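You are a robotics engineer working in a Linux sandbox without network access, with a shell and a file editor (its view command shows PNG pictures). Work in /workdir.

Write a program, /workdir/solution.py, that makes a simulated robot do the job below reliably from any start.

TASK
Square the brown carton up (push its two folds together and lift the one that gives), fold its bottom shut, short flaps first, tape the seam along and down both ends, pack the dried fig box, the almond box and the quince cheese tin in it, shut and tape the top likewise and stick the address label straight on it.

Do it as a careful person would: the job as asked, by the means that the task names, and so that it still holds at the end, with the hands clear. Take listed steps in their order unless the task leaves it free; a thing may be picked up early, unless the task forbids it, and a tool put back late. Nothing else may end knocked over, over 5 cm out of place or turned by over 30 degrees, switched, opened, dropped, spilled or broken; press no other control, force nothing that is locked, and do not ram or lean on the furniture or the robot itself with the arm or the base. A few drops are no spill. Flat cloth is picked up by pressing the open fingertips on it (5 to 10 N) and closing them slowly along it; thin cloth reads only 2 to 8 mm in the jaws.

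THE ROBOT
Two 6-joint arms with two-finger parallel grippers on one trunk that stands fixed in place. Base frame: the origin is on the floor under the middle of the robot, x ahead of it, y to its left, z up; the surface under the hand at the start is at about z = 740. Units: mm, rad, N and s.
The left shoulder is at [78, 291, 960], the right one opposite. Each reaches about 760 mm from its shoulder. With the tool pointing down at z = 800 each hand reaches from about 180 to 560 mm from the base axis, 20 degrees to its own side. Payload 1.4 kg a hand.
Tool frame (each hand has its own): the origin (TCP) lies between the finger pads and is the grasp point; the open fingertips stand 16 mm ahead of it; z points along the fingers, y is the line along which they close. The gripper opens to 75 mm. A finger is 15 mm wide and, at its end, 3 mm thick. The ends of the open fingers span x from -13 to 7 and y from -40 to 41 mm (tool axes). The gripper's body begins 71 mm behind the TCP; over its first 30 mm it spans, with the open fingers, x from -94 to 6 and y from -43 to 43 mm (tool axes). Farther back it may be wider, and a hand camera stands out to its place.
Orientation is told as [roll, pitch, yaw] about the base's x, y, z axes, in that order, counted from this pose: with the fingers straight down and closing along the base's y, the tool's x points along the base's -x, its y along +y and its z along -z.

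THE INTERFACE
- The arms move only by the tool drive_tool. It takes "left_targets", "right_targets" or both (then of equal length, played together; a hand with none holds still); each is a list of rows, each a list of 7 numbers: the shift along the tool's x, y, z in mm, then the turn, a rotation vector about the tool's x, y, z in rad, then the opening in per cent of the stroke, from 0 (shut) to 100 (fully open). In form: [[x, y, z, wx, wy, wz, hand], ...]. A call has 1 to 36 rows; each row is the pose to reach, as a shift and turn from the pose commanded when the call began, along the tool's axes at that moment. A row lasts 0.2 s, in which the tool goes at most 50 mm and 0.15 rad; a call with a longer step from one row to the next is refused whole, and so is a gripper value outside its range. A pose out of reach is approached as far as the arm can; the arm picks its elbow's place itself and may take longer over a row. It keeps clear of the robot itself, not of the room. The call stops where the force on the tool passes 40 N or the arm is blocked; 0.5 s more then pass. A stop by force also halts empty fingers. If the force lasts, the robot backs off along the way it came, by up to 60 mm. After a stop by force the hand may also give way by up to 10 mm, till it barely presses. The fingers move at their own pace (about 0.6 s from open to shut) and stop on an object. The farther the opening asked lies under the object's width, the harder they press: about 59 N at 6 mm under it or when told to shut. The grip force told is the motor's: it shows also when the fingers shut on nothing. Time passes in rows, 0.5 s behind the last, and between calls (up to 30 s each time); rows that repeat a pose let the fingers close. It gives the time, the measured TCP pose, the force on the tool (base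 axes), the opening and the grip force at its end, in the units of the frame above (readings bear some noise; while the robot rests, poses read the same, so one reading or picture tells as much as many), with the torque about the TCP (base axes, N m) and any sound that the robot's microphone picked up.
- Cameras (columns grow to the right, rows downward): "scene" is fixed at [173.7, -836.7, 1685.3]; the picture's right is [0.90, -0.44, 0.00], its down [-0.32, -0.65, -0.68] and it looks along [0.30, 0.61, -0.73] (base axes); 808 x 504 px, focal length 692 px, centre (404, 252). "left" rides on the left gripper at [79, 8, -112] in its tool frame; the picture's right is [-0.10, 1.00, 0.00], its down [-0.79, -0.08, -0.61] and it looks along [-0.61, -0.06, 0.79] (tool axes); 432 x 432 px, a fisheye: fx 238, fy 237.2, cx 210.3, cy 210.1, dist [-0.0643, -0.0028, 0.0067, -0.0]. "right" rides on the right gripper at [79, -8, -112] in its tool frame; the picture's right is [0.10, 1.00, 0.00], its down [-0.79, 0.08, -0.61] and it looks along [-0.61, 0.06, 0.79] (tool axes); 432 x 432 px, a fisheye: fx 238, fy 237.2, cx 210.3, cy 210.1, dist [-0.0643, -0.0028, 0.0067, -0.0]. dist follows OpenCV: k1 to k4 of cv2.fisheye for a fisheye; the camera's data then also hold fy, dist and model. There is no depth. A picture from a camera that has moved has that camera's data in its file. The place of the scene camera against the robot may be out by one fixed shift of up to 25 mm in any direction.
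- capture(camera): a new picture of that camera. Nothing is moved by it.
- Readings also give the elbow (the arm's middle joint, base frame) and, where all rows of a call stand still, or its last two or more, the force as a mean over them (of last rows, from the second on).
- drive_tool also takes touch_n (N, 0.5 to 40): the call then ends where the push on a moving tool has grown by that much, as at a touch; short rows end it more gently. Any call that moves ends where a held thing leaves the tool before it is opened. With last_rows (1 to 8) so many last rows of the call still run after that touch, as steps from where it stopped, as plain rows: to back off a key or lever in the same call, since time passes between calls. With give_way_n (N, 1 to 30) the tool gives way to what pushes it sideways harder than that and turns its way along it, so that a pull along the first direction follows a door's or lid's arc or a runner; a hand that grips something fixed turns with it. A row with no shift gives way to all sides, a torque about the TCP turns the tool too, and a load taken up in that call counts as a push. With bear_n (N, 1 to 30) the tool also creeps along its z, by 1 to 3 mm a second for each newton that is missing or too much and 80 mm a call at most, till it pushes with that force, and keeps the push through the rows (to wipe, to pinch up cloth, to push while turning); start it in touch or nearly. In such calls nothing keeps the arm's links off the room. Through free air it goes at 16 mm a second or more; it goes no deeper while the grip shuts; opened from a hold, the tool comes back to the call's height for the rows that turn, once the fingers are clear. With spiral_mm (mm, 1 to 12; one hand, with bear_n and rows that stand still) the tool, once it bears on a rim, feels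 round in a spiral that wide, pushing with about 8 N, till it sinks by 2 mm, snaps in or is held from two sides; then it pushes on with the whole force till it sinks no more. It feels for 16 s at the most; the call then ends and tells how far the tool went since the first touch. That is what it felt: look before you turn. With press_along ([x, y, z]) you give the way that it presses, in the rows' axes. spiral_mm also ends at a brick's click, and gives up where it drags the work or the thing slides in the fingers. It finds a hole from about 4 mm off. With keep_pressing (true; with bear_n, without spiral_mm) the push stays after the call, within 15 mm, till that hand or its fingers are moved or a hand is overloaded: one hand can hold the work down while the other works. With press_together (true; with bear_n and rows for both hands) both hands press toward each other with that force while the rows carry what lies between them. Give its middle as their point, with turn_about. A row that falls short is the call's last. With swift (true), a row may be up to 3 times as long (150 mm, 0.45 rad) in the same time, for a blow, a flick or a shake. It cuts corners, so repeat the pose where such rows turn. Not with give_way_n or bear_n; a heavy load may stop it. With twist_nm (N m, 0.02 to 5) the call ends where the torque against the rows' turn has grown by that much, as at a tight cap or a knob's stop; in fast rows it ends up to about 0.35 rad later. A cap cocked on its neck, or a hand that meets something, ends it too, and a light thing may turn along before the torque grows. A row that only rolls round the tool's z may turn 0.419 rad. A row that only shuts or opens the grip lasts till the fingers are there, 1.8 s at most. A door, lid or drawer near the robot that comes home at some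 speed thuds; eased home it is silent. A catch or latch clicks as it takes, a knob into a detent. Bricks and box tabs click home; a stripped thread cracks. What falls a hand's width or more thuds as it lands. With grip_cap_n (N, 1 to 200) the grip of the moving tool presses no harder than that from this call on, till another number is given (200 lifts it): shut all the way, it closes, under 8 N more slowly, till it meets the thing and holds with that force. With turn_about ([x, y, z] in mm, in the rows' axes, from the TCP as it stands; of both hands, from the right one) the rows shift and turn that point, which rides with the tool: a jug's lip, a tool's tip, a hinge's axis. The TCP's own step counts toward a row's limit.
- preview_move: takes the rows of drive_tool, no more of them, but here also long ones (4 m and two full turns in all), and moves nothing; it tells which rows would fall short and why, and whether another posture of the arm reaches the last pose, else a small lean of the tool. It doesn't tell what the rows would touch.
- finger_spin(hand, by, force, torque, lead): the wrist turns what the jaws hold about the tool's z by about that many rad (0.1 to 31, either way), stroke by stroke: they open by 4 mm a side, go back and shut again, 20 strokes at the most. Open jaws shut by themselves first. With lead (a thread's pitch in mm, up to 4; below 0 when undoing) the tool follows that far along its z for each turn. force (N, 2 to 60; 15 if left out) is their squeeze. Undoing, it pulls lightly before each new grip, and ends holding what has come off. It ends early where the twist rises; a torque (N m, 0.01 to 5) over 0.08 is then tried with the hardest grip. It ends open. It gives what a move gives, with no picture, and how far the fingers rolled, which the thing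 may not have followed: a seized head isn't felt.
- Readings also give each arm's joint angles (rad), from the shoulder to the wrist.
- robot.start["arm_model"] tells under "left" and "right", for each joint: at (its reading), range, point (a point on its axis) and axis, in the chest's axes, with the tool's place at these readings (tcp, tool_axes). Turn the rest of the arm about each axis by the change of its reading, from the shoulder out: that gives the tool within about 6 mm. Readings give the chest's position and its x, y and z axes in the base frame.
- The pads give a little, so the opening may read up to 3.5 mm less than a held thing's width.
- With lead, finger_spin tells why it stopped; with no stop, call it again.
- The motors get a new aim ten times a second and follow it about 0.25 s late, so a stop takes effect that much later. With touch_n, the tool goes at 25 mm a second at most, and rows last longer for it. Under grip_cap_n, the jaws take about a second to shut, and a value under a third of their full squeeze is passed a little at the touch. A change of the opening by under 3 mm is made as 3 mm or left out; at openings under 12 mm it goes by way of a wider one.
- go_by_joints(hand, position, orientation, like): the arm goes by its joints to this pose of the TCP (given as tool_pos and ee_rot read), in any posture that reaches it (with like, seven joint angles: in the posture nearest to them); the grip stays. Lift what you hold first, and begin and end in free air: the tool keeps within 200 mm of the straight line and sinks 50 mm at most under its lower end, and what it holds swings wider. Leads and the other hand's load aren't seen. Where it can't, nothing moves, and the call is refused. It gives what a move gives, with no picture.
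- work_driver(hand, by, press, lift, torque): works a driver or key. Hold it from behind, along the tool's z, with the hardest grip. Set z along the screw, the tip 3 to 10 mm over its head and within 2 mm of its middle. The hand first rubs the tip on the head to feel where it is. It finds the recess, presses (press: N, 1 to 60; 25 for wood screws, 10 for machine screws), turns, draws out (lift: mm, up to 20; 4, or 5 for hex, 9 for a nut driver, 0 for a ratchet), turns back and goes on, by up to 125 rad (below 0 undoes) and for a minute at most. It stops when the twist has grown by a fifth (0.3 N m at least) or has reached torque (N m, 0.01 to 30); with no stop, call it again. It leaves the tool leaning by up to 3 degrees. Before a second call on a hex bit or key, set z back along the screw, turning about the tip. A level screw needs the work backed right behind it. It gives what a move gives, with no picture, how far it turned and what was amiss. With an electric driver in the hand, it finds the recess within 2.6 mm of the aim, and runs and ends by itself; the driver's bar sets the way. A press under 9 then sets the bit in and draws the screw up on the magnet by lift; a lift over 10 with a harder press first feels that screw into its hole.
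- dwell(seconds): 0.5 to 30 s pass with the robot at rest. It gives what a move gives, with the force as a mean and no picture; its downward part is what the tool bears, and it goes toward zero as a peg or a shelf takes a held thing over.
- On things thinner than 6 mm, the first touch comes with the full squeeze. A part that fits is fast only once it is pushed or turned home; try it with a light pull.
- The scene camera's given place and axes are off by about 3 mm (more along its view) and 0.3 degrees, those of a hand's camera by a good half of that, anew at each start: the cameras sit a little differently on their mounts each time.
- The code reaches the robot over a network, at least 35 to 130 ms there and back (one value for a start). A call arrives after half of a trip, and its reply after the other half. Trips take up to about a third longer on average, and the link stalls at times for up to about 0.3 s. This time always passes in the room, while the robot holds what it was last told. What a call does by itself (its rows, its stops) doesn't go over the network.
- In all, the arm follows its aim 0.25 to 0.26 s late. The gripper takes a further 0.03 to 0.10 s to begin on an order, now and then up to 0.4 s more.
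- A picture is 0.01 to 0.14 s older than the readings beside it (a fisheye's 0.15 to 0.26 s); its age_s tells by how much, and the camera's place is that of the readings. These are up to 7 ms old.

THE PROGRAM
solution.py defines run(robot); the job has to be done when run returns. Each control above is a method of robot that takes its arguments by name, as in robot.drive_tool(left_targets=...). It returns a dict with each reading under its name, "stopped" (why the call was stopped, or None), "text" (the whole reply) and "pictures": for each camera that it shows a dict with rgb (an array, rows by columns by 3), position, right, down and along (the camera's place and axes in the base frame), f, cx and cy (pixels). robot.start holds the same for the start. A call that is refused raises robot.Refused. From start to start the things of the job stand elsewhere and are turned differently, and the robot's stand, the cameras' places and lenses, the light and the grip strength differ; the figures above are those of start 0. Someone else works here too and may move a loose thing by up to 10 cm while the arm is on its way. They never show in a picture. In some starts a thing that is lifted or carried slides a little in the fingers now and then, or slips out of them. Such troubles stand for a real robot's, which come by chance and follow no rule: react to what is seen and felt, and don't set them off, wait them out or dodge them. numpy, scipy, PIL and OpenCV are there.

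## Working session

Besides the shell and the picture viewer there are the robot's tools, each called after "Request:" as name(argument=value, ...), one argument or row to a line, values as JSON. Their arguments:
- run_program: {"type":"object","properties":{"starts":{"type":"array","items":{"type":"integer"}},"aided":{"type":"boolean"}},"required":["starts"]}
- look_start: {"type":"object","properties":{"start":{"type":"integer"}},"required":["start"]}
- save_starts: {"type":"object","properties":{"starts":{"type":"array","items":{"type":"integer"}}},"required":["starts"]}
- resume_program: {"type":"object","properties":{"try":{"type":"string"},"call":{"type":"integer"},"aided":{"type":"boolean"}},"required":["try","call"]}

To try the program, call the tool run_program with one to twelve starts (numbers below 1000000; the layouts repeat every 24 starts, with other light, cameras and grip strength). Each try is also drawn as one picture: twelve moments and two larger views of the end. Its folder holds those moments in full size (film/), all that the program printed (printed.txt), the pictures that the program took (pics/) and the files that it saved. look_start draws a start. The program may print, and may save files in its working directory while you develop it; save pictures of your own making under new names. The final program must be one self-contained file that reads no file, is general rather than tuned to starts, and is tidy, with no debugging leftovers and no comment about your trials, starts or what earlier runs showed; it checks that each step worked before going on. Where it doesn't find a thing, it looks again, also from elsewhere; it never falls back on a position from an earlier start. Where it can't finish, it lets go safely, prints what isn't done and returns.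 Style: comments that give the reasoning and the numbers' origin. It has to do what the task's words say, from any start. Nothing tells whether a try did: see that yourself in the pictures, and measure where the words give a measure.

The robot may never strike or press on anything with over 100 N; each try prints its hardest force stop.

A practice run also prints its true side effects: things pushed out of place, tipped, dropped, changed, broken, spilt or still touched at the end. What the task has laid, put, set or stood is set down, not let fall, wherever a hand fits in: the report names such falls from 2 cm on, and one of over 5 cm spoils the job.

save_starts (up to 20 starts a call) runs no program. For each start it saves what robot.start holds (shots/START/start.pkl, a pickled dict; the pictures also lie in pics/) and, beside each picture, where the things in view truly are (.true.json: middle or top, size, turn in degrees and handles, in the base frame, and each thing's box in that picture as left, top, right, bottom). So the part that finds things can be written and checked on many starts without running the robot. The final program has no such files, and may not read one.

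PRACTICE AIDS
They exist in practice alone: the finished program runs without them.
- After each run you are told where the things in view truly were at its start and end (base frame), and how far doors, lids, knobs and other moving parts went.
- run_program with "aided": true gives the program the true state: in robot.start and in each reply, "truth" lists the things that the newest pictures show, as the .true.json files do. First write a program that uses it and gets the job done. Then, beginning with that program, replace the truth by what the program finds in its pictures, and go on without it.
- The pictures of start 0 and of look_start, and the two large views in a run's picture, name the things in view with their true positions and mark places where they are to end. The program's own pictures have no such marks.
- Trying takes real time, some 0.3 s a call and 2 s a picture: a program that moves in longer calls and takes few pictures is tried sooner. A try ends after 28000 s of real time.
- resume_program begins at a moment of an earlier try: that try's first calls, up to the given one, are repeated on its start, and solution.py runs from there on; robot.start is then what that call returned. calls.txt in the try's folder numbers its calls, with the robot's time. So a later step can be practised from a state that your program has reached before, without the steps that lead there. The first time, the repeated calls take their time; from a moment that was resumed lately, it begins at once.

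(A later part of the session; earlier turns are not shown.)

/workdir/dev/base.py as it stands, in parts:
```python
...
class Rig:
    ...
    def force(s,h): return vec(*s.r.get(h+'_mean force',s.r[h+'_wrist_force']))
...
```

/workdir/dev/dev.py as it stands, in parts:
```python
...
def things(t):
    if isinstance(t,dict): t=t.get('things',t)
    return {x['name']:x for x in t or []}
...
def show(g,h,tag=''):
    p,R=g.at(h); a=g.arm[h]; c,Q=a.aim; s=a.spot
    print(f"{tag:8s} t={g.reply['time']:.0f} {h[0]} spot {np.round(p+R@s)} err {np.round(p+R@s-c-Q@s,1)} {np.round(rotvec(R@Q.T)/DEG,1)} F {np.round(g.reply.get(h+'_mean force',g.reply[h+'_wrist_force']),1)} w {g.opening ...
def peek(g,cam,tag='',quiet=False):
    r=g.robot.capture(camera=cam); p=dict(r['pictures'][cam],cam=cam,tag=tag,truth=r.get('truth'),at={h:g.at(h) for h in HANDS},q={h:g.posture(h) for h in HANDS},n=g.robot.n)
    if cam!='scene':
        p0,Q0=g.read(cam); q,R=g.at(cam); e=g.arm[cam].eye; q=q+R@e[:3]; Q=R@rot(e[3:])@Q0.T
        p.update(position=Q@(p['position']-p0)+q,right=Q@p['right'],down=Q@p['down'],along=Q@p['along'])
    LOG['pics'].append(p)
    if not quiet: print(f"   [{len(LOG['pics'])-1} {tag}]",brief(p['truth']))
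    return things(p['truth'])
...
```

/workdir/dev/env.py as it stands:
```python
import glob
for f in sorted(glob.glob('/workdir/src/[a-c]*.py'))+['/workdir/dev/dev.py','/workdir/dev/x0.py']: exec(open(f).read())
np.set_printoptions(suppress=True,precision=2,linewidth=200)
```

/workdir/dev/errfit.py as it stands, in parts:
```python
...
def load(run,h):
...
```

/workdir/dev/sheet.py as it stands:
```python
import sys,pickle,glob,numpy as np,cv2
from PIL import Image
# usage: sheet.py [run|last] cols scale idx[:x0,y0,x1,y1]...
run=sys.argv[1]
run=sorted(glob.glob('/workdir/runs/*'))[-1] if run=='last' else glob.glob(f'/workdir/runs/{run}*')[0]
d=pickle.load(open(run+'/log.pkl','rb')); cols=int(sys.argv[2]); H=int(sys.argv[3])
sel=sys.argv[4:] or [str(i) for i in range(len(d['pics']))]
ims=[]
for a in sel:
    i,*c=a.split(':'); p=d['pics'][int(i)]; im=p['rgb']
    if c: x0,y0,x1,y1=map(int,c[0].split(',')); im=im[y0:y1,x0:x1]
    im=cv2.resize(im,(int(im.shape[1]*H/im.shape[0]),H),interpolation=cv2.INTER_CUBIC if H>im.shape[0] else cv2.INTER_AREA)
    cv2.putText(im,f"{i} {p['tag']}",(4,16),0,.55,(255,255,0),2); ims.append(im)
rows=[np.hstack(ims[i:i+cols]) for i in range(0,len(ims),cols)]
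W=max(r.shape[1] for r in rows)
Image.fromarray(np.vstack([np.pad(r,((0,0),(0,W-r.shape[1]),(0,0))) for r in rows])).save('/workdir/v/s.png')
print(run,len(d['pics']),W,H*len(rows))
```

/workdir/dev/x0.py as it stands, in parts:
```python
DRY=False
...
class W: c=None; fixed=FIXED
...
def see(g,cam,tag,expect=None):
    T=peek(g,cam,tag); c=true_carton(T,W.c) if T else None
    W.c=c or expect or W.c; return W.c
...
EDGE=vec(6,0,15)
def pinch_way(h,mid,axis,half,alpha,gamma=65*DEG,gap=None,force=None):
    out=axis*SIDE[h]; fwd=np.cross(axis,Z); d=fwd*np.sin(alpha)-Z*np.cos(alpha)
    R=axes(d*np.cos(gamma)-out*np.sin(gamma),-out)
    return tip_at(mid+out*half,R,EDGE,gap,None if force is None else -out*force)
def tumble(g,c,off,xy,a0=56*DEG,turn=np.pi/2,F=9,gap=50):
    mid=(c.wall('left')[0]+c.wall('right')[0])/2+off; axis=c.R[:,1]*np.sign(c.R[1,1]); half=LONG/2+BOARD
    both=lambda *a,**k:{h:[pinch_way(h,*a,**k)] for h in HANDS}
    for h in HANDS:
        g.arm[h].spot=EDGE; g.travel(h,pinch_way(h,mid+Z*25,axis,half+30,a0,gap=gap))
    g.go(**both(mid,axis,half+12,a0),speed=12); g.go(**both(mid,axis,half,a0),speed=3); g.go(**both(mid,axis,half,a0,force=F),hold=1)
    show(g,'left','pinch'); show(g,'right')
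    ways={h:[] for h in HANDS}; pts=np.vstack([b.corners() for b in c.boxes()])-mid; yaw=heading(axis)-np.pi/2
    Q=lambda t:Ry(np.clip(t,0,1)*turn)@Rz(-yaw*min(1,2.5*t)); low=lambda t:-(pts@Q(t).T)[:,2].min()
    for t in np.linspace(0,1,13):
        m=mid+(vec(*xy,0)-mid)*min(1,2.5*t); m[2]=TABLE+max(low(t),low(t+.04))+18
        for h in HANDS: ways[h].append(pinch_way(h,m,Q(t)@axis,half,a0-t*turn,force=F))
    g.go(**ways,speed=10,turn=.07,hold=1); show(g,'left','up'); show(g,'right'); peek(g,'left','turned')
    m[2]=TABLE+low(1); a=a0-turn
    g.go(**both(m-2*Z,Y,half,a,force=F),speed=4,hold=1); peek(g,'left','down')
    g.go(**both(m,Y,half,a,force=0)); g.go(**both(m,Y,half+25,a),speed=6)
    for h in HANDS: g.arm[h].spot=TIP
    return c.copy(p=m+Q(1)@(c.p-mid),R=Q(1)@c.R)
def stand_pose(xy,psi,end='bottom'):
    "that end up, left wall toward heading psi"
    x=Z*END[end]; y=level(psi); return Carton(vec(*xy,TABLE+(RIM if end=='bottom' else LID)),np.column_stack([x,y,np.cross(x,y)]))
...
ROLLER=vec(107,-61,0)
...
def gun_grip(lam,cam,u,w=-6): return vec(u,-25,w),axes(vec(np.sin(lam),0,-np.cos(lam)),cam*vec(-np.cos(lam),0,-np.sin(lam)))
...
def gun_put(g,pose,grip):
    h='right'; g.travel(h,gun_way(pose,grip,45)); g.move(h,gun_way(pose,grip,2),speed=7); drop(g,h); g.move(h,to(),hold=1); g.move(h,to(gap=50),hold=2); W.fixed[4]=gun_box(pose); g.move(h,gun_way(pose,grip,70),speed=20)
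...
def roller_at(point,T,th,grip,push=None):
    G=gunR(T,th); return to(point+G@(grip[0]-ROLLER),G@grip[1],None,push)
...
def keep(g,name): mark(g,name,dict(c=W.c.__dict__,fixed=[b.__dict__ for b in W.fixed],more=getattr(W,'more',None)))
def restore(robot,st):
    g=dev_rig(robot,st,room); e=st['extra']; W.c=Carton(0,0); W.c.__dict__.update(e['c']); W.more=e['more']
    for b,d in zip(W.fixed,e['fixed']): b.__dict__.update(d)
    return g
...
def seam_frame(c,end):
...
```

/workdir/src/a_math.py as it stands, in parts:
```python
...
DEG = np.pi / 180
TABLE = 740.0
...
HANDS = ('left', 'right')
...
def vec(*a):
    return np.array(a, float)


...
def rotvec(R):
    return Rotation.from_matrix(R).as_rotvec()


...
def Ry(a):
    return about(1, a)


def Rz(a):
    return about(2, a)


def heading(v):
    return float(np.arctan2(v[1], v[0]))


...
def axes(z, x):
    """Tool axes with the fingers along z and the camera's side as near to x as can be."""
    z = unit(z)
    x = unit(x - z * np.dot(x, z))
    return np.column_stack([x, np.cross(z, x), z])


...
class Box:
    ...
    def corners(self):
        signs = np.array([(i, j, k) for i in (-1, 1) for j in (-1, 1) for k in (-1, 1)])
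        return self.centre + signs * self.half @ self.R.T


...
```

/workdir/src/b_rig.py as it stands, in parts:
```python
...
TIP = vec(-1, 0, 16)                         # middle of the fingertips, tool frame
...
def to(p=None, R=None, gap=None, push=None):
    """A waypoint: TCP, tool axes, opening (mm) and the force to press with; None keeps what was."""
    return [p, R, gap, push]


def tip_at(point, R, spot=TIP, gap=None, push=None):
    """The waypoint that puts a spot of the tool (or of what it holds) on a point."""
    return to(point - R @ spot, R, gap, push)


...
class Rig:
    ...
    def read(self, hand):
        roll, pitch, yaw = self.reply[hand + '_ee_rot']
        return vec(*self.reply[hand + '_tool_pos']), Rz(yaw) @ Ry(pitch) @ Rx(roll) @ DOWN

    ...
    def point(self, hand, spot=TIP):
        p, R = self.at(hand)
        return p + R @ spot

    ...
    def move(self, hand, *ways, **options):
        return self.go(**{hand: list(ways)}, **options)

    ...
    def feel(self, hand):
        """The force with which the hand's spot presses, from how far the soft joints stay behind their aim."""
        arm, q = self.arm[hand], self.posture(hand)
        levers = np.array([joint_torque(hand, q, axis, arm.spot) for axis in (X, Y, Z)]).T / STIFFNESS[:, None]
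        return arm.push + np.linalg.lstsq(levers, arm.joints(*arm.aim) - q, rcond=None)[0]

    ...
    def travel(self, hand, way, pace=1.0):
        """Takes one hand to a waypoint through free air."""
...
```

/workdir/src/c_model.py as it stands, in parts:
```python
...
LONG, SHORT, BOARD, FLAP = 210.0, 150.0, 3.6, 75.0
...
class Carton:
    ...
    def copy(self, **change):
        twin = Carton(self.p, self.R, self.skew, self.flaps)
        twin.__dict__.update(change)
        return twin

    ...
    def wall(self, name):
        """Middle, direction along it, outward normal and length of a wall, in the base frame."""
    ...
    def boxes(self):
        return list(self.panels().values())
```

Request:
resume_program(
  try="040_start6",
  call=162,
  aided=true,
)

```text
start 6: the program ran to its end; ended at 393 s after 39 calls; force stops 0; side effects: parcel back bottom is still touched; parcel gun is still touched; picture: runs/041_start6/film.png
truly, at the start (base frame, mm): dried fig box middle [353.0, 113.0, 758.0], turned -84.0 degrees; brown carton inside top [440.0, -55.0, 818.0], turned -90.0 degrees; almond box middle [417.0, 288.0, 757.0], turned -80.0 degrees; quince cheese tin middle [385.0, -385.0, 762.0], turned -90.0 degrees; address label middle [595.0, 200.0, 815.0], turned -90.0 degrees; brown carton back bottom flap middle [396.0, -205.0, 751.0], turned to 0.0 degrees (shut 90.0, open 0.0); brown carton right bottom flap middle [400.0, -235.0, 744.0], turned to -0.0 degrees (shut 90.0, open 0.0); brown carton back wall middle [490.0, -205.0, 751.0], turned to 178.0 degrees (shut 90.0, open 0.0); brown carton front bottom flap middle [396.0, -55.0, 742.0], turned to 0.0 degrees (shut 90.0, open 0.0); brown carton right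 wall middle [490.0, -235.0, 744.0], turned to 2.0 degrees (shut 90.0, open 0.0); brown carton left bottom flap middle [400.0, -25.0, 748.0], turned to 0.0 degrees (shut 90.0, open 0.0); brown carton left wall middle [490.0, -25.0, 748.0], turned to 2.0 degrees (shut 90.0, open 0.0); brown carton back top flap middle [584.0, -205.0, 751.0], turned to 0.0 degrees (shut 90.0, open 0.0); brown carton right top flap middle [580.0, -235.0, 744.0], turned to -0.0 degrees (shut 90.0, open 0.0); label feeder middle [621.0, 200.0, 777.0], turned -90.0 degrees; brown carton front top flap middle [584.0, -55.0, 742.0], turned to 0.0 degrees (shut 90.0, open 0.0)
truly, at the end (base frame, mm): brown carton middle [513.0, -53.0, 871.0], turned 5.0 degrees; dried fig box middle [418.0, 396.0, 758.0], turned 10.0 degrees; brown carton inside top [506.0, 24.0, 921.0], turned 5.0 degrees; almond box middle [417.0, 288.0, 757.0], turned -80.0 degrees; quince cheese tin middle [385.0, -386.0, 762.0], turned -91.0 degrees; brown carton back bottom flap middle [509.0, 63.0, 927.0], turned to 90.3 degrees (shut 90.0, open 0.0); brown carton left bottom flap middle [441.0, 17.0, 923.0], turned to 90.0 degrees (shut 90.0, open 0.0); brown carton front bottom flap middle [510.0, -15.0, 927.0], turned to 90.1 degrees (shut 90.0, open 0.0); red tape gun middle [280.0, 51.0, 996.0], turned -19.0 degrees; brown carton back wall middle [506.0, 101.0, 871.0], turned to 92.5 degrees (shut 90.0, open 0.0); brown carton left wall middle [403.0, 15.0, 871.0], turned to 87.4 degrees (shut 90.0, open 0.0); brown carton right wall middle [616.0, 34.0, 871.0], turned to 87.4 degrees (shut 90.0, open 0.0); brown carton back top flap middle [506.0, 101.0, 778.0], turned to 0.1 degrees (shut 90.0, open 0.0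); brown carton left top flap middle [403.0, 15.0, 782.0], turned to 0.0 degrees (shut 90.0, open 0.0); brown carton front top flap middle [513.0, -53.0, 778.0], turned to -0.3 degrees (shut 90.0, open 0.0); brown carton right top flap middle [616.0, 33.0, 782.0], turned to -0.0 degrees (shut 90.0, open 0.0)
truly, parts that move: brown carton back bottom flap turns from 90 (shut) to 0 (open) degrees: 0 at the start, 0 to 90.4 on the way, 90.3 at the end; brown carton right bottom flap turns from 90 (shut) to 0 (open) degrees: -0 at the start, -0 to 93.5 on the way, 93 at the end; brown carton back wall turns from 90 (shut) to 0 (open) degrees: 178 at the start, 92.5 to 178 on the way, 92.5 at the end; brown carton front bottom flap turns from 90 (shut) to 0 (open) degrees: 0 at the start, 0 to 90.4 on the way, 90.1 at the end; brown carton right wall turns from 90 (shut) to 0 (open) degrees: 2 at the start, 2 to 87.5 on the way, 87.4 at the end; brown carton left bottom flap turns from 90 (shut) to 0 (open) degrees: 0 at the start, 0 to 90.8 on the way, 90 at the end; brown carton left wall turns from 90 (shut) to 0 (open) degrees: 2 at the start, 2 to 87.5 on the way, 87.4 at the end; brown carton back top flap turns from 90 (shut) to 0 (open) degrees: 0 at the start, 0 to 4.5 on the way, 0.1 at the end
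```

```bash
cd /workdir && dev/L 150 | tail -70; python3 dev/sheet.py last 3 330 1:180,0,620,240 2 3:180,0,620,240 4 5:100,0,540,240 7:100,0,540,240 8:100,0,540,240 9:100,0,540,240
```

```text
touch  t=321 at [-122.4   -2.1  -58. ] err [-1.3 -2.1 -8. ] rot [ 0.6  0.8 -0.1] feel [-0.1 -0.2  1.1] fix [0. 0. 0.]
press  t=322 at [-117.5   -1.7  -54.7] err [ 3.6 -1.7 -4.7] rot [ 0.8  1.6 -0.1] feel [ 3.7 -0.8  1.3] fix [0. 2. 6.]
up     t=324 at [-117.9    1.5  -24.3] err [3.2 1.5 0.7] rot [ 0.7  1.7 -0.2] feel [ 3.6 -0.9  1.9] fix [ 0.  3. 10.]
up     t=326 at [-117.3    2.1   -2.1] err [3.8 2.1 1.9] rot [ 0.7  1.6 -0.1] feel [ 3.6 -0.7  1.9] fix [ 0.  2. 10.]
edge   t=327 at [-116.1    0.2   -0.4] err [ 5.   0.2 -2.4] rot [ 0.8  1.9 -0.1] feel [ 3.5 -1.2  2.2] fix [0. 0. 8.]
edge   t=328 at [-114.    -1.1    9.7] err [ 4.1 -1.1  4.7] rot [ 0.2  1.9 -0.3] feel [ 3.4 -0.4  0.7] fix [ 0. -0.  8.]
   >> #169 t=329 heard : rip
edge   t=329 at [-67.3   2.2  19.7] err [47.8  2.2 11.7] rot [0.8 7.3 3.2] feel [ 0.6 -1.5 -0.3] fix [0. 1. 8.]
   >> #171 t=332 heard : rip
top    t=332 at [-55.7  -1.7  16.7] err [ 6.6 -1.7  4.2] rot [-0.1  1.6  0.6] feel [ 0.2  1.  -7.2] fix [ 0. -1.  0.]
top    t=334 at [-56.6  -1.1  16.5] err [12.  -1.1  4. ] rot [0.1 2.6 2.1] feel [-0.3  0.9 -8.3] fix [-5.  0.  0.]
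top    t=336 at [-51.9   0.6  16.2] err [-18.3   0.6   3.7] rot [-0.2  0.1 -0.1] feel [ 0.8  1.2 -7.9] fix [-15.   1.   0.]
   [1 top] bB=90 fB=90 lB=90 rB=93 fT=2 lT=0 rw=87 c=[437  32 871] x[-0.  0. -1.] y[-0.95  0.32  0.  ]
   [2 let go] bB=90 fB=90 lB=90 rB=93 fT=1 lT=0 rw=87 c=[437  32 871] x[-0.  0. -1.] y[-0.95  0.32  0.  ]
   >> #178 t=346 heard : rip, rip
top    t=346 at [-6.6  2.  15.3] err [-6.6  2.   2.8] rot [-0.1 -0.8 -0.3] feel [ 1.3  0.3 -6.9] fix [-0.  1.  0.]
   >> #179 t=350 heard : rip, rip
top    t=350 at [37.   1.5 14.3] err [2.  1.5 1.8] rot [ 0.  -0.5  0.4] feel [ 1.5 -0.9 -6.1] fix [ 5. -1.  0.]
   >> #180 t=354 heard : rip, rip
top    t=354 at [71.  0. 14.] err [1.  0.  1.5] rot [ 0.  -0.5  0.1] feel [ 2.  -1.1 -6. ] fix [ 3. -2.  0.]
   >> #181 t=357 heard : rip
top    t=357 at [94.8 -1.1 13.6] err [ 0.2 -1.1  1.1] rot [ 0.7 -1.   0.1] feel [ 2.8 -1.3 -5.7] fix [ 3. -2.  0.]
   [3 top] bB=90 fB=90 lB=90 rB=93 lT=0 rw=87 c=[438  33 871] x[ 0. -0. -1.] y[-0.95  0.32 -0.  ]
   >> #183 t=361 heard : rip
rehold   t=364 l spot [475.  30. 924.] err [-1.5  0.4 -4.5] [ 0.2  0.3 -0.1] F [ 2.8 -1.6 10.8] w 40.3
   [4 rehold] bB=90 fB=90 lB=90 rB=93 bT=2 fT=0 rT=-0 rw=87 c=[437  33 871] x[ 0.  0. -1.] y[-0.95  0.32  0.  ]
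== mark near call 186 t=364
edge   t=366 at [107.7   2.2  13.4] err [3.1 2.2 0.9] rot [ 0.5 -0.5  0.5] feel [ 2.6 -1.4 -1.7] fix [ 2. -1.  0.]
edge   t=367 at [113.5   1.1  12.7] err [4.9 1.1 0.2] rot [ 0.4 -0.3  0.8] feel [ 2.2 -1.3 -1.9] fix [ 2. -3.  0.]
edge   t=368 at [125.6  -5.7  -4.1] err [ 13.   -5.7 -16.6] rot [2.4 1.8 1.3] feel [ 0.7 -0.5 -0.8] fix [ 2. -4.  0.]
   >> #190 t=370 heard : rip
wall   t=370 at [121.3   0.5  -4.9] err [0.2 0.5 0.1] rot [ 0.7 -0.3 -0.4] feel [-2.5 -0.3  0.1] fix [2. 1. 0.]
wall   t=372 at [119.5  12.   -4.2] err [-1.6 12.  25.8] rot [-3.3 -1.7 -0.2] feel [-3.7  0.7 -3. ] fix [ 2.  0. -0.]
wall   t=375 at [118.6  22.8  -3.7] err [-2.5 22.8 46.3] rot [-9.4 -4.6  0.5] feel [-5.2  2.5 -7.5] fix [  2.  -9. -21.]
   [5 wall] bB=90 fB=90 lB=91 rB=93 bT=2 fT=-0 rT=-0 rw=87 c=[438  34 871] x[-0. -0. -1.] y[-0.95  0.32  0.  ]
== mark down call 193 t=375
cut    t=378 at [118.5  37.9   4.2] err [-2.6 37.9 54.2] rot [-17.1  -6.2   2.6] feel [-4.6  1.3 -8. ] fix [  2. -27. -58.]
   STOP #196 stopped in row 12 (right hand): the arm was blocked; the commanded pose is now the measured one
cut    t=381 at [131.4  37.1 -19.4] err [10.3 37.1 30.6] rot [-8.6 -3.9 -0.3] feel [ 2.4 -6.4 -1. ] fix [   2.  -58. -101.]
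   >> #198 t=387 heard : snap
cut    t=387 at [  71.9  -71.5 -141.5] err [-49.2 -71.5 -91.5] rot [-4.8 -7.7 -4.9] feel [ 1.6 -2.4  0.5] fix [   2.  -87. -126.]
away   t=393 at [144.7 -16.3 -77.7] err [-16.4 -16.3 -27.7] rot [-3.8 -3.4 -1.7] feel [ 0.8  2.2 -3.7] fix [  2. -30. -52.]
   [9 away] bB=90 fB=90 lB=90 rB=93 bT=0 fT=-0 lT=0 rw=87 c=[506  24 871] x[-0. -0. -1.] y[-1.   -0.09  0.  ]
== mark taped call 201 t=393
/workdir/runs/041_start6 10 1540 990
```

View /workdir/v/s.png

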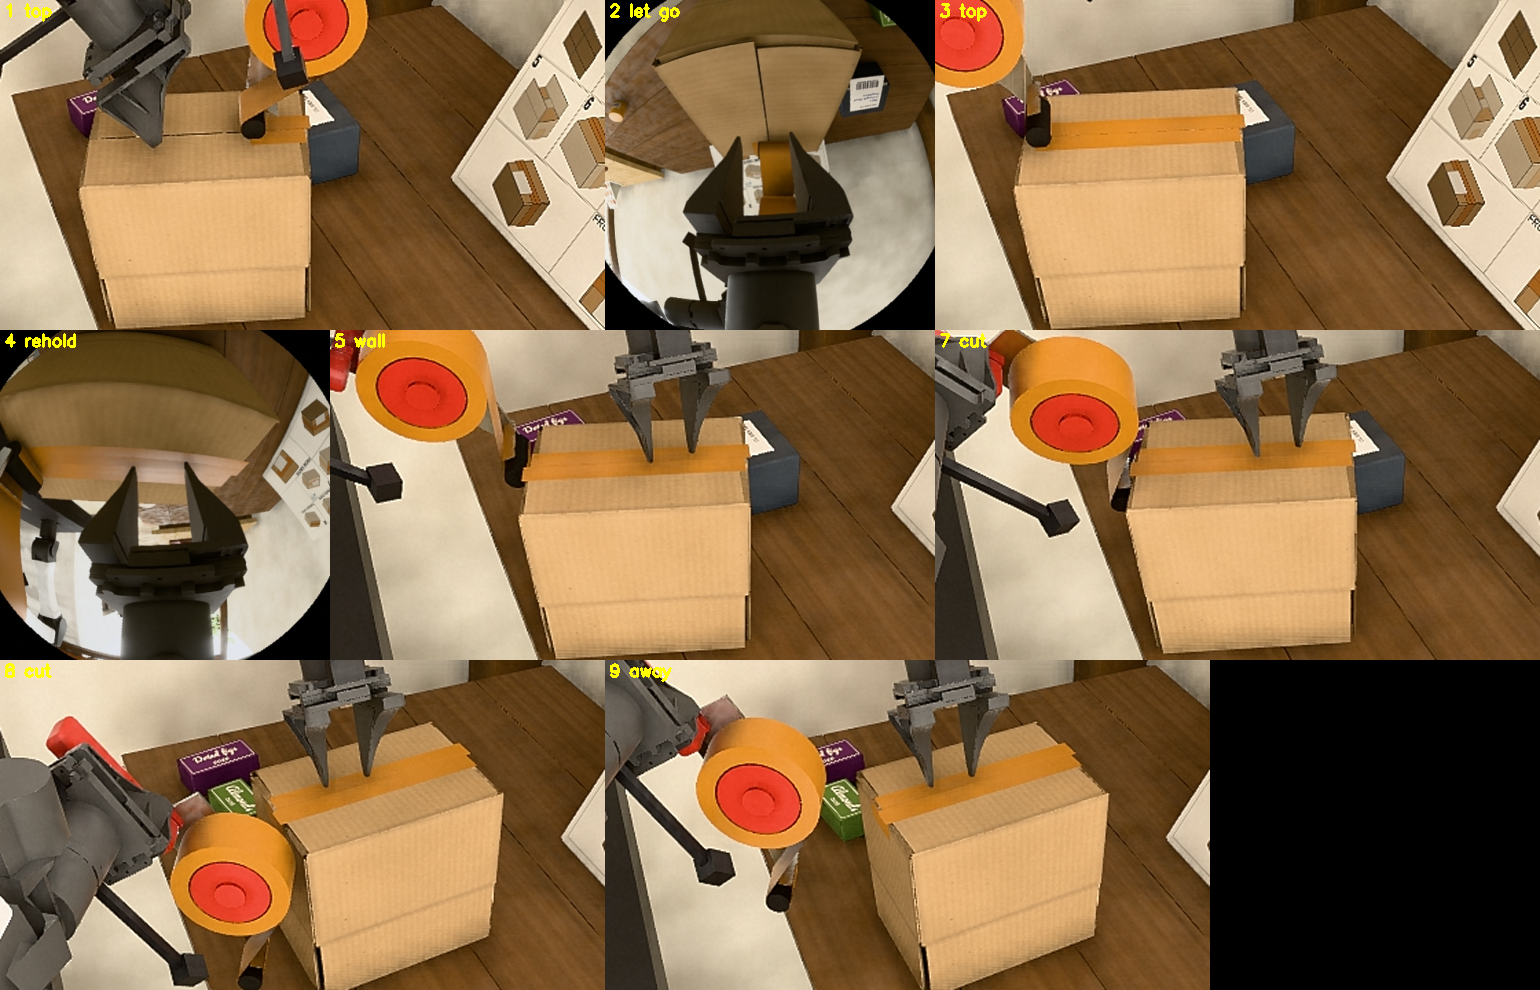

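```bash
cd /workdir && python3 dev/sheet.py last 3 450 1:380,30,520,140 3:150,40,290,150 5:190,40,330,150 6:190,40,330,150 7:190,40,330,150 9:200,70,340,180
```

```text
/workdir/runs/041_start6 10 1716 900
```

View /workdir/v/s.png

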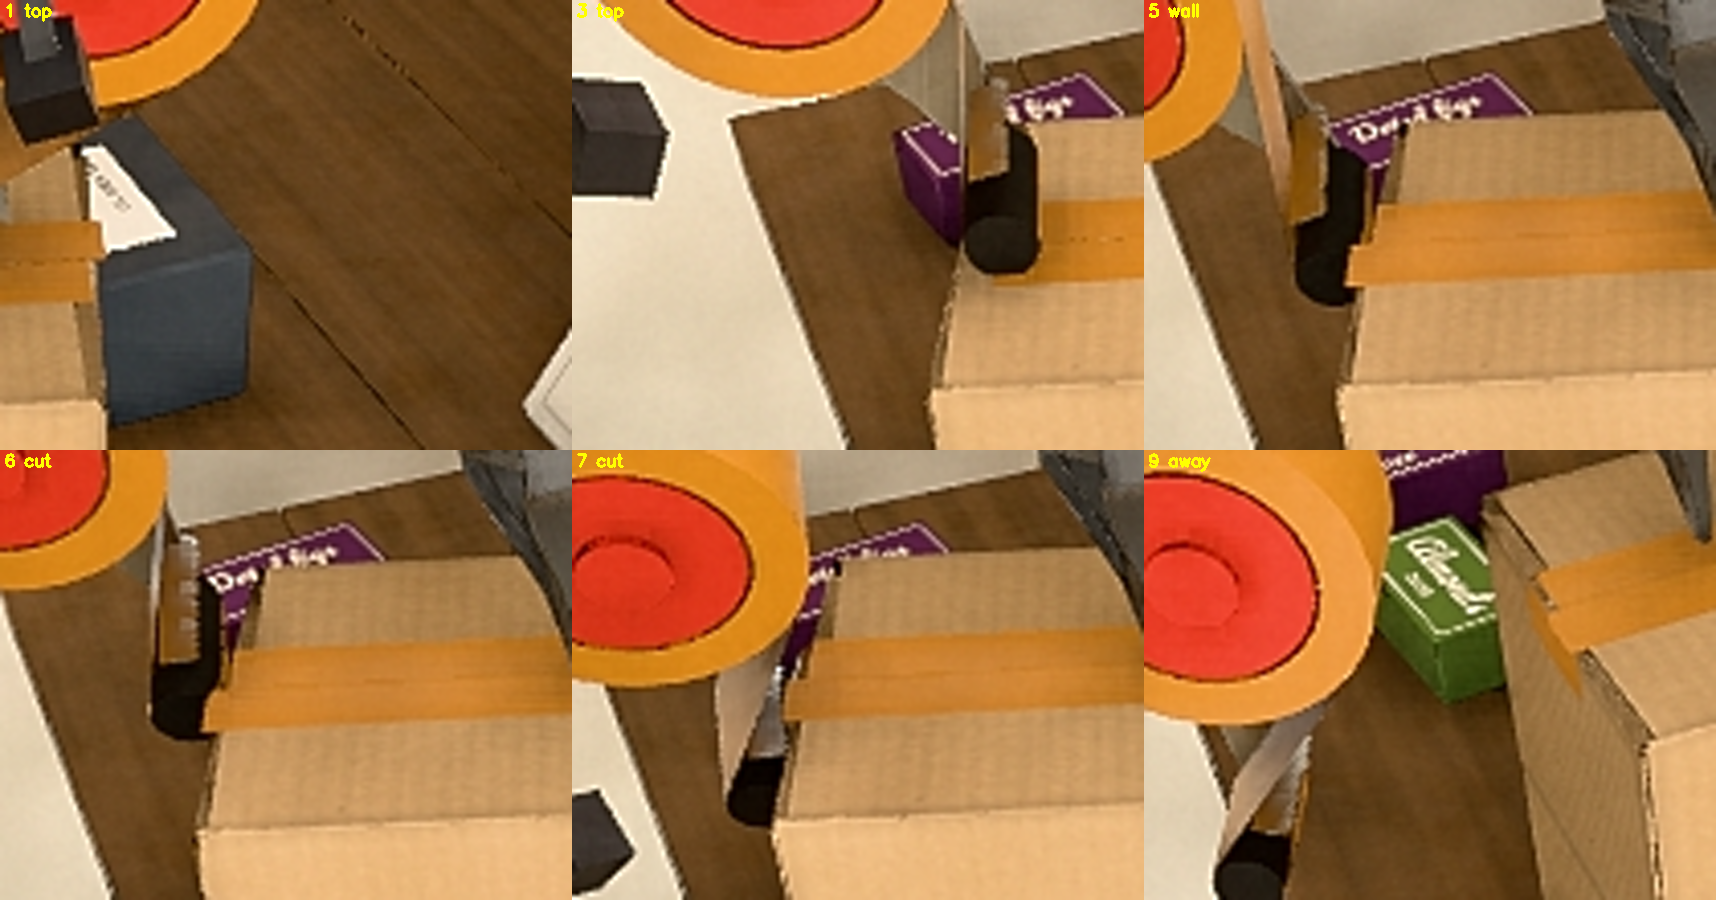

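```bash
cd /workdir && cat > /tmp/s.py <<'E'
exec(open('dev/env.py').read())
L=pickle.load(open('runs/041_start6/log.pkl','rb')); g2=gun_grip(8*DEG,-1,-80)
c=stand_pose((437,32.5),161*DEG); mid,far,left,ws=seam_frame(c,'bottom'); S=np.array([-far,left,Z])
for i,p in enumerate(L['pics']):
    T=things(p['truth']); t=T.get('red tape gun')
    if not t: continue
    P,R=p['at']['right']; G=R@g2[1].T; hub=P-G@g2[0]
    cen=vec(*t['centre']); hd=vec(*t['handles'][0])
    print(i,p['tag'],'centre in gun',(cen-hub)@G,'handle',(hd-hub)@G,'q',np.round(p['q']['right']/DEG),'roller',S@(hub+G@ROLLER-mid))
for e in L['log'][-22:]:
    r=e['r']
    if 'right_wrist_force' in r: print(e['n'],r['time'],S@r['right_wrist_force'],r['right_moment'],'L',S@r['left_wrist_force'],np.round(r['right_elbow']),r.get('heard'))
print(L['log'][-12]['r']['text'][:900])
E
python3 /tmp/s.py
```

```text
0 edge centre in gun [-27.54  -9.3    1.12] handle [-120.12  -25.75    8.53] q [17. 41. 51. 14. 33. -6.] roller [-70.87   2.74  20.39]
1 top centre in gun [-30.29  -9.17   1.3 ] handle [-124.08  -25.8     9.4 ] q [ 22.  22.  81.  -1.  42. -14.] roller [-55.47   1.06  16.98]
2 let go centre in gun [-30.06  -8.87   1.61] handle [-123.9   -25.72    8.77] q [ 22.  22.  80.  -1.  42. -14.] roller [-55.34   1.13  17.13]
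3 top centre in gun [-30.48  -9.53   0.35] handle [-123.26  -28.3     7.42] q [ 73.  -8. 134. -30.  98. -53.] roller [91.25 -1.51 14.3 ]
4 rehold centre in gun [-30.55 -10.35   0.73] handle [-123.95  -28.32    7.64] q [ 73.  -8. 134. -30.  97. -53.] roller [91.63 -1.29 13.92]
5 wall centre in gun [-35.28 -13.25   2.75] handle [-129.27  -30.06    6.2 ] q [ 81.   4. 145. -64. 105. -60.] roller [115.14  22.25  -2.96]
6 cut centre in gun [-34.49 -12.23   6.69] handle [-128.51  -28.95    3.85] q [ 72.  -2. 148. -67.  93. -48.] roller [115.13  37.34   4.88]
7 cut centre in gun [-24.44 -15.38  11.58] handle [-117.29  -32.32    4.36] q [ 63.  -2. 156. -79.  79. -35.] roller [127.98  36.54 -18.63]
8 cut centre in gun [-29.93 -10.2    7.75] handle [-123.58  -27.81    2.57] q [ 48.  -0. 162. -70.  75. -30.] roller [  67.88  -71.76 -140.73]
9 away centre in gun [-30.51 -10.21   7.1 ] handle [-123.18  -28.53    2.44] q [ 62.  -9. 146. -43.  85. -26.] roller [141.02 -16.94 -76.99]
180 354.3 [-2.97  3.98  3.9 ] [-0.17, -0.44, 0.06] L [ 4.9  -0.52 -4.1 ] [  48. -320. 1220.] rip, rip
181 357.3 [-1.88 -1.78  4.1 ] [-0.42, -0.55, 0.0] L [ 0.98 -0.23 -1.7 ] [  55. -316. 1221.] rip
183 360.7 [-0.85 -0.02  4.6 ] [-0.38, -0.59, 0.03] L [ 8.52  1.72 -3.3 ] [  55. -316. 1221.] rip
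184 362.4 [-1.01  0.14  5.  ] [-0.42, -0.6, -0.02] L [-6.4  -0.76  3.5 ] [  55. -316. 1221.] None
185 364.4 [-2.02 -0.04  4.9 ] [-0.44, -0.59, 0.04] L [-3.17 -0.6  10.8 ] [  55. -316. 1221.] None
187 366.2 [ 0.32 -0.    1.6 ] [-0.12, -0.11, 0.01] L [-2.65  0.6  10.7 ] [  57. -310. 1222.] None
188 367.4 [-0.66  3.61 -1.4 ] [-0.06, -0.1, -0.01] L [-2.98 -0.35 10.8 ] [  57. -312. 1222.] None
189 368.4 [-0.51  2.5  -2.5 ] [0.2, 0.17, 0.02] L [-3.4 -1.9 11.5] [  57. -313. 1222.] None
190 370.1 [ 4.33 -0.33 -0.8 ] [0.08, 0.71, -0.15] L [-2.28 -0.48 11.1 ] [  60. -298. 1223.] rip
191 372.1 [ 3.75 -1.71  1.8 ] [-0.08, 0.53, -0.22] L [-2.19 -1.15 10.6 ] [  63. -286. 1224.] None
192 374.8 [ 6.76 -0.64  6.3 ] [-0.28, 0.03, -0.29] L [-2.18 -0.2  11.7 ] [  66. -263. 1223.] None
194 377.6 [9.97 0.38 5.5 ] [-0.19, 0.3, -0.36] L [-2.82 -0.51 11.6 ] [  63. -293. 1224.] None
196 381.3 [ 0.38  0.5  -0.6 ] [0.17, 0.17, 0.09] L [0.44 0.06 0.5 ] [  65. -291. 1224.] None
198 386.9 [ 0.87  1.29 -3.7 ] [0.22, 0.17, 0.07] L [ 0.1   0.28 -0.6 ] [  73. -286. 1224.] snap
200 393.2 [-0.96  2.13 -4.8 ] [0.11, 0.14, 0.04] L [ 0.54  0.34 -0.2 ] [  49. -320. 1220.] None
time: 370.1
left_tool_pos: [470.3, 21.5, 949.2]
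left_ee_rot: [0.042, -0.475, -1.616]
left_wrist_force: [2.0, -1.2, 11.1]
left_moment: [0.09, 0.2, 0.05]
left_grip_width: 40.3
left_grasp_force: 0.1
left_joint angles: [0.538, 0.759, 0.0, 0.906, 1.199, 1.178, -1.014]
left_elbow: [232.9, 196.8, 1152.1]
right_tool_pos: [219.0, 119.9, 1038.9]
right_ee_rot: [-1.379, -0.548, 2.606]
right_wrist_force: [-4.2, 1.1, -0.8]
right_moment: [0.08, 0.71, -0.15]
right_grip_width: 21.8
right_grasp_force: 57.6
right_joint angles: [1.375, -0.066, 0.0, 2.384, -0.579, 1.806, -0.976]
right_elbow: [60.0, -298.0, 1223.0]
right joints allow a turn about the tool's z of: [3.142, -0.873]
chest position: [-0.2, -0.0, 960.0]
chest axes: [[1.0, 0.0, 0.0002], [0.0, 1.0, 0.0], [-0.0002, 0.0, 1.0]]
heard: rip
```

```bash
cd /workdir
cat >> dev/x0.py <<'E'
def taper(g,c,end,g2,fix):
    h='right'; mid,far,left,ws=seam_frame(c,end); T=-far; S=np.array([T,left,Z]); fix=np.array(fix,float)
    def at(): return S@(g.point(h,g.arm[h].spot)-mid)
    def go(*pts,free=(1,1,1),tag='',speed=5):
        ok=g.move(h,*[roller_at(mid+S.T@(vec(t,0,z)+fix),T,th*DEG,g2,T*Ft+Z*Fz) for t,z,th,Ft,Fz in pts],speed=speed,turn=.06,hold=1)
        t,z=pts[-1][:2]; e=at()-vec(t,0,z); R=g.at(h)[1]@g.arm[h].aim[1].T
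        print(f'{tag:6s} t={g.reply["time"]:.0f} at {np.round(at(),1)} err {np.round(e,1)} rot {np.round(S@rotvec(R)/DEG,1)} feel {np.round(S@g.feel(h),1)} fix {np.round(fix)}')
        fix[:]=np.clip(fix-.8*e*free,-12,12); return ok
    return go,at,fix
E
cat > dev/x8.py <<'E'
def exp(robot,st):
    g=restore(robot,st); end='bottom'; c=W.c; h='right'; g2=W.more; a=LONG/2+BOARD; r=12.5
    go,at,fix=taper(g,c,end,g2,(2,-1,0)); th=-74
    go((a-10,r,th,1,-4),free=(1,1,0),tag='turn')
    for k in range(8):
        go((a-4+4*k,r,th,1,-3),free=(0,1,0),tag='edge')
        if at()[2]<-2 or (DRY and k==3): break
    z=min(at()[2],-12); go((a+r,z,th,-1.5,-.7),free=(0,1,1),tag='wall'); go((a+r,-28,th,-3,-.7),free=(0,1,1),tag='wall'); go((a+r,-45,th,-3,-.7),free=(0,1,1),tag='wall')
    peek(g,'scene','wall'); keep(g,'down')
    for th in (-62,-52,-44,-36,-28,-20):
        go((a+r,-45,th,-3,0),free=(0,1,0),tag=f'cut{th}'); peek(g,'scene',f'cut{th}',True)
        if 'snap' in g.reply.get('heard',''): break
    keep(g,'cut')
E
dev/B dev/x8.py 041 near | grep -v "^[a-z0-9-]* *t="
```

```text
== mark down call 8 t=13
== mark cut call 14 t=26resume 041_start6 call 186
```

Request:
resume_program(
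  try="041_start6",
  call=186,
  aided=true,
)

```text
start 6: the program ran to its end; ended at 388 s after 17 calls; force stops 0; side effects: parcel back bottom is still touched; parcel gun is still touched; picture: runs/042_start6/film.png
truly, at the start (base frame, mm): dried fig box middle [353.0, 113.0, 758.0], turned -84.0 degrees; brown carton inside top [440.0, -55.0, 818.0], turned -90.0 degrees; almond box middle [417.0, 288.0, 757.0], turned -80.0 degrees; quince cheese tin middle [385.0, -385.0, 762.0], turned -90.0 degrees; address label middle [595.0, 200.0, 815.0], turned -90.0 degrees; brown carton back bottom flap middle [396.0, -205.0, 751.0], turned to 0.0 degrees (shut 90.0, open 0.0); brown carton right bottom flap middle [400.0, -235.0, 744.0], turned to -0.0 degrees (shut 90.0, open 0.0); brown carton back wall middle [490.0, -205.0, 751.0], turned to 178.0 degrees (shut 90.0, open 0.0); brown carton front bottom flap middle [396.0, -55.0, 742.0], turned to 0.0 degrees (shut 90.0, open 0.0); brown carton right wall middle [490.0, -235.0, 744.0], turned to 2.0 degrees (shut 90.0, open 0.0); brown carton left bottom flap middle [400.0, -25.0, 748.0], turned to 0.0 degrees (shut 90.0, open 0.0); brown carton left wall middle [490.0, -25.0, 748.0], turned to 2.0 degrees (shut 90.0, open 0.0); brown carton back top flap middle [584.0, -205.0, 751.0], turned to 0.0 degrees (shut 90.0, open 0.0); brown carton right top flap middle [580.0, -235.0, 744.0], turned to -0.0 degrees (shut 90.0, open 0.0); label feeder middle [621.0, 200.0, 777.0], turned -90.0 degrees; brown carton front top flap middle [584.0, -55.0, 742.0], turned to 0.0 degrees (shut 90.0, open 0.0)
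truly, at the end (base frame, mm): brown carton middle [413.0, -40.0, 871.0], turned -19.0 degrees; dried fig box middle [418.0, 396.0, 758.0], turned 10.0 degrees; brown carton inside top [438.0, 32.0, 921.0], turned -19.0 degrees; almond box middle [417.0, 288.0, 757.0], turned -80.0 degrees; quince cheese tin middle [385.0, -386.0, 762.0], turned -91.0 degrees; address label middle [595.0, 200.0, 815.0], turned -90.0 degrees; brown carton back bottom flap middle [456.0, 67.0, 927.0], turned to 90.4 degrees (shut 90.0, open 0.0); brown carton right bottom flap middle [507.0, 11.0, 921.0], turned to 93.4 degrees (shut 90.0, open 0.0); brown carton front bottom flap middle [425.0, -4.0, 927.0], turned to 90.2 degrees (shut 90.0, open 0.0); red tape gun middle [280.0, 82.0, 1026.0], turned -6.0 degrees; brown carton left bottom flap middle [375.0, 52.0, 923.0], turned to 90.7 degrees (shut 90.0, open 0.0); brown carton back wall middle [469.0, 103.0, 871.0], turned to 92.6 degrees (shut 90.0, open 0.0); brown carton right wall middle [542.0, -3.0, 871.0], turned to 87.4 degrees (shut 90.0, open 0.0); brown carton left wall middle [340.0, 66.0, 871.0], turned to 87.4 degrees (shut 90.0, open 0.0); brown carton right top flap middle [542.0, -3.0, 781.0], turned to -0.0 degrees (shut 90.0, open 0.0); brown carton back top flap middle [468.0, 102.0, 778.0], turned to 1.2 degrees (shut 90.0, open 0.0)
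truly, parts that move: brown carton back bottom flap turns from 90 (shut) to 0 (open) degrees: 0 at the start, 0 to 90.4 on the way, 90.4 at the end; brown carton right bottom flap turns from 90 (shut) to 0 (open) degrees: -0 at the start, -0 to 93.4 on the way, 93.4 at the end; brown carton back wall turns from 90 (shut) to 0 (open) degrees: 178 at the start, 92.6 to 178 on the way, 92.6 at the end; brown carton front bottom flap turns from 90 (shut) to 0 (open) degrees: 0 at the start, 0 to 90.4 on the way, 90.2 at the end; brown carton right wall turns from 90 (shut) to 0 (open) degrees: 2 at the start, 2 to 87.4 on the way, 87.4 at the end; brown carton left bottom flap turns from 90 (shut) to 0 (open) degrees: 0 at the start, 0 to 90.7 on the way, 90.7 at the end; brown carton left wall turns from 90 (shut) to 0 (open) degrees: 2 at the start, 2 to 87.4 on the way, 87.4 at the end; brown carton back top flap turns from 90 (shut) to 0 (open) degrees: 0 at the start, 0 to 1.6 on the way, 1.2 at the end
```

```bash
cd /workdir && dev/L 150 | tail -70; python3 dev/sheet.py last 4 300 0:190,30,350,190 1:190,30,350,190 2:190,30,350,190 3:190,30,350,190 4:190,30,350,190 5:190,30,350,190 6:190,30,350,190
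```

```text
turn   t=368 at [100.4   1.6  11.5] err [ 1.8  1.6 -1. ] rot [ 0.9 -0.6  0.3] feel [ 3.7 -2.  -2.8] fix [ 2. -1.  0.]
edge   t=370 at [106.7   1.5  11.2] err [ 2.1  1.5 -1.3] rot [ 0.8 -0.8  0.8] feel [ 3.2 -1.9 -2.2] fix [ 1. -2.  0.]
edge   t=371 at [109.8   0.7  11.6] err [ 1.2  0.7 -0.9] rot [ 0.9 -0.9  0.9] feel [ 4.1 -2.7 -1.9] fix [ 1. -3.  0.]
edge   t=372 at [120.1   1.    3.7] err [ 7.5  1.  -8.8] rot [1.  0.7 1.5] feel [ 1.6 -1.2 -1.8] fix [ 1. -4.  0.]
edge   t=373 at [125.7  -3.8 -11. ] err [  9.1  -3.8 -23.5] rot [2.9 1.8 1.4] feel [ 2.2 -1.6  0.1] fix [ 1. -5.  0.]
   >> #192 t=375 heard : rip
wall   t=375 at [121.8   1.1 -12.2] err [ 0.7  1.1 -0.2] rot [ 0.5 -0.5  0.2] feel [ 0.4 -1.4 -0. ] fix [ 1. -2.  0.]
wall   t=376 at [120.8   3.5 -12. ] err [-0.3  3.5 16. ] rot [-1.3 -1.8  0.2] feel [-1.9 -0.6 -1.9] fix [ 1. -3.  0.]
   >> #194 t=378 heard : rip
wall   t=378 at [121.3  -2.  -47.8] err [ 0.2 -2.  -2.8] rot [ 0.4 -2.6  0.5] feel [-1.  -1.1 -1.4] fix [  1.  -5. -12.]
   [0 wall] bB=90 fB=90 lB=91 rB=93 bT=2 fT=0 rT=-0 rw=87 c=[438  33 871] x[-0. -0. -1.] y[-0.95  0.32  0.  ]
== mark down call 195 t=378
cut-62 t=381 at [124.9   4.  -48.9] err [ 3.8  4.  -3.9] rot [-0.8 -0.6  0.9] feel [-2.3 -0.9 -0.1] fix [  1.  -4. -10.]
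cut-52 t=384 at [125.3   4.8 -45.7] err [ 4.2  4.8 -0.7] rot [-1.6 -0.2  0.7] feel [-2.6 -1.  -0.1] fix [  1.  -7. -10.]
cut-44 t=386 at [125.    4.9 -42.7] err [3.9 4.9 2.3] rot [-2.4 -0.2  1.5] feel [-1.5 -3.6  1.6] fix [  1. -11. -10.]
   >> #202 t=388 heard : snap
cut-36 t=388 at [126.8   5.1 -41.6] err [5.7 5.1 3.4] rot [-2.7 -0.3  1.7] feel [-2.2 -3.2  1.2] fix [  1. -12. -10.]
== mark cut call 203 t=388Traceback (most recent call last):
  File "/workdir/dev/sheet.py", line 10, in <module>
    i,*c=a.split(':'); p=d['pics'][int(i)]; im=p['rgb']
                         ~~~~~~~~~^^^^^^^^
IndexError: list index out of range
```

```bash
cd /workdir && python3 dev/sheet.py last 3 380 0:170,20,350,180 2:170,20,350,180 4:170,20,350,180
```

```text
/workdir/runs/042_start6 5 1281 380
```

View /workdir/v/s.png

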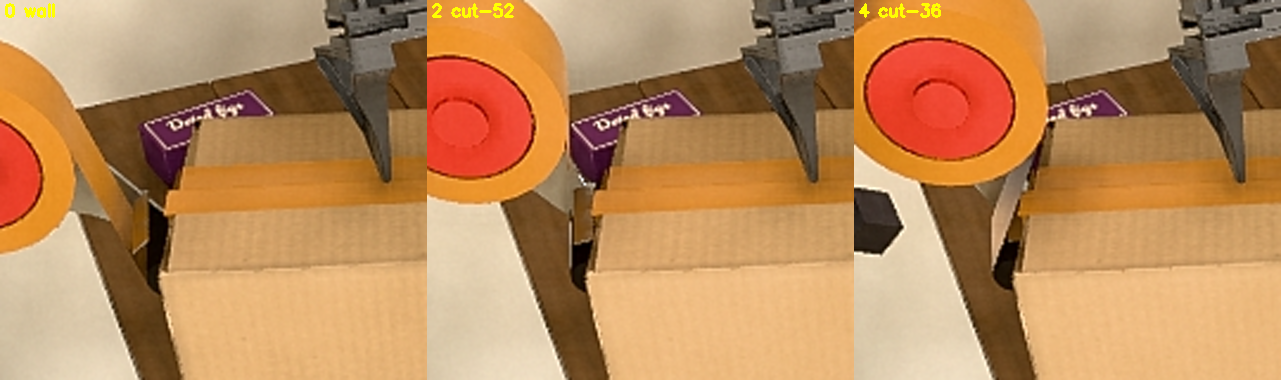

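```bash
cd /workdir
python3 - <<'E'
s=open('/workdir/dev/x0.py').read()
i=s.index('def tumble'); j=s.index('def stand_pose')
s=s[:i]+'''def tumble(g,c,off,xy,yaw1=0,a0=56*DEG,turn=np.pi/2,F=11,gap=50,gamma=65*DEG):
    mid=(c.wall('front')[0]+c.wall('back')[0])/2+off; axis=c.R[:,2]*np.sign(c.R[1,2]); half=SHORT/2+BOARD
    both=lambda *a,**k:{h:[pinch_way(h,*a,gamma=gamma,**k)] for h in HANDS}
    for h in HANDS:
        g.arm[h].spot=EDGE; g.travel(h,pinch_way(h,mid+Z*15,axis,half+30,a0,gamma,gap=gap))
    g.go(**both(mid,axis,half+12,a0),speed=12); g.go(**both(mid,axis,half,a0),speed=3); g.go(**both(mid,axis,half,a0,force=F),hold=1)
    show(g,'left','pinch'); show(g,'right')
    ways={h:[] for h in HANDS}; pts=np.vstack([b.corners() for b in c.boxes()])-mid; yaw=heading(axis)-np.pi/2
    Q=lambda t:Rz(yaw1*np.clip(2.5*t-1.5,0,1))@Ry(np.clip(t,0,1)*turn)@Rz(-yaw*min(1,2.5*t)); low=lambda t:-(pts@Q(t).T)[:,2].min()
    for t in np.linspace(0,1,13):
        m=mid+(vec(*xy,0)-mid)*min(1,2.5*t); m[2]=TABLE+max(low(t),low(t+.04))+18
        for h in HANDS: ways[h].append(pinch_way(h,m,Q(t)@axis,half,a0-t*turn,gamma,force=F))
    g.go(**{h:w[:7] for h,w in ways.items()},speed=10,turn=.07,hold=1); show(g,'left','up'); show(g,'right'); peek(g,'scene','half')
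    g.go(**{h:w[7:] for h,w in ways.items()},speed=10,turn=.07,hold=1); show(g,'left','up'); show(g,'right'); peek(g,'scene','turned')
    m[2]=TABLE+low(1); a=a0-turn; ax=Q(1)@axis
    g.go(**both(m-2*Z,ax,half,a,force=F),speed=4,hold=1); show(g,'left','down'); show(g,'right'); peek(g,'scene','down')
    g.go(**both(m,ax,half,a,force=0)); g.go(**both(m,ax,half+25,a),speed=6)
    for h in HANDS: g.arm[h].spot=TIP
    W.c=c.copy(p=m+Q(1)@(c.p-mid),R=Q(1)@c.R); return see(g,'scene','lying')
'''+s[j:]
open('/workdir/dev/x0.py','w').write(s)
E
cat > dev/x8.py <<'E'
def exp(robot,st):
    g=restore(robot,st); end='bottom'; c=W.c; h='right'; g2=W.more; a=LONG/2+BOARD; r=12.5
    go,at,fix=taper(g,c,end,g2,(0,-5,-5)); go((a+r,-45,-45,0,0),(a+r+30,-45,-45,0,0),tag='away')
    g.move('left',to(push=0*Z),to(g.arm['left'].aim[0]+35*Z),speed=10)
    R=Rz(62*DEG); pose2=(vec(450,-510,769)-R@vec(-105,-25,0),R); gun_put(g,pose2,g2); W.more=g2
    mid,far,left,ws=seam_frame(c,end)
    g.travel('left',tip_at(mid-far*170+Z*20,axes(far*.75-Z*.66,-Z),gap=75)); peek(g,'left','near end'); keep(g,'taped')
    c=tumble(g,c,0*Z,(450,0)); keep(g,'lying')
    c=tumble(g,c,c.R[:,0]*33,(440,20),yaw1=-25*DEG); keep(g,'upright')
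E
dev/B dev/x8.py 042 cut | grep -v "^[a-z0-9-]* *t="
```

```text
   !! t=18 apart 373 reach {'r': 0.51} obst {'r': 9}
   !! t=22 apart 386 reach {'r': 0.42} obst {'r': -31}
== mark taped call 10 t=27
   !! t=27 apart 360 reach {'l': 0.05} obst {'l': 22}
   !! t=36 apart 181 reach {'l': 0.06, 'r': 0.13} obst {'l': 23, 'r': 118}
   !! t=37 apart 157 reach {'l': 0.06, 'r': 0.12} obst {'l': 25, 'r': 119}
   !! t=38 apart 157 reach {'l': 0.06, 'r': 0.12} obst {'l': 27, 'r': 123}
   !! t=40 apart 157 reach {'l': 0.06, 'r': 0.12} obst {'l': 30, 'r': 102}
== mark lying call 20 t=53
   !! t=69 apart 151 reach {'l': -1.0, 'r': -1.0} obst {'l': -23, 'r': 96}
   !! t=73 apart 151 reach {'l': -1.0, 'r': -1.0} obst {'l': -41, 'r': 114}
   !! t=75 apart 151 reach {'l': -1.0, 'r': -1.0} obst {'l': -41, 'r': 114}
   !! t=77 apart 160 reach {'l': -1.0, 'r': -1.0} obst {'l': -40, 'r': 105}
== mark upright call 30 t=78resume 042_start6 call 203
```

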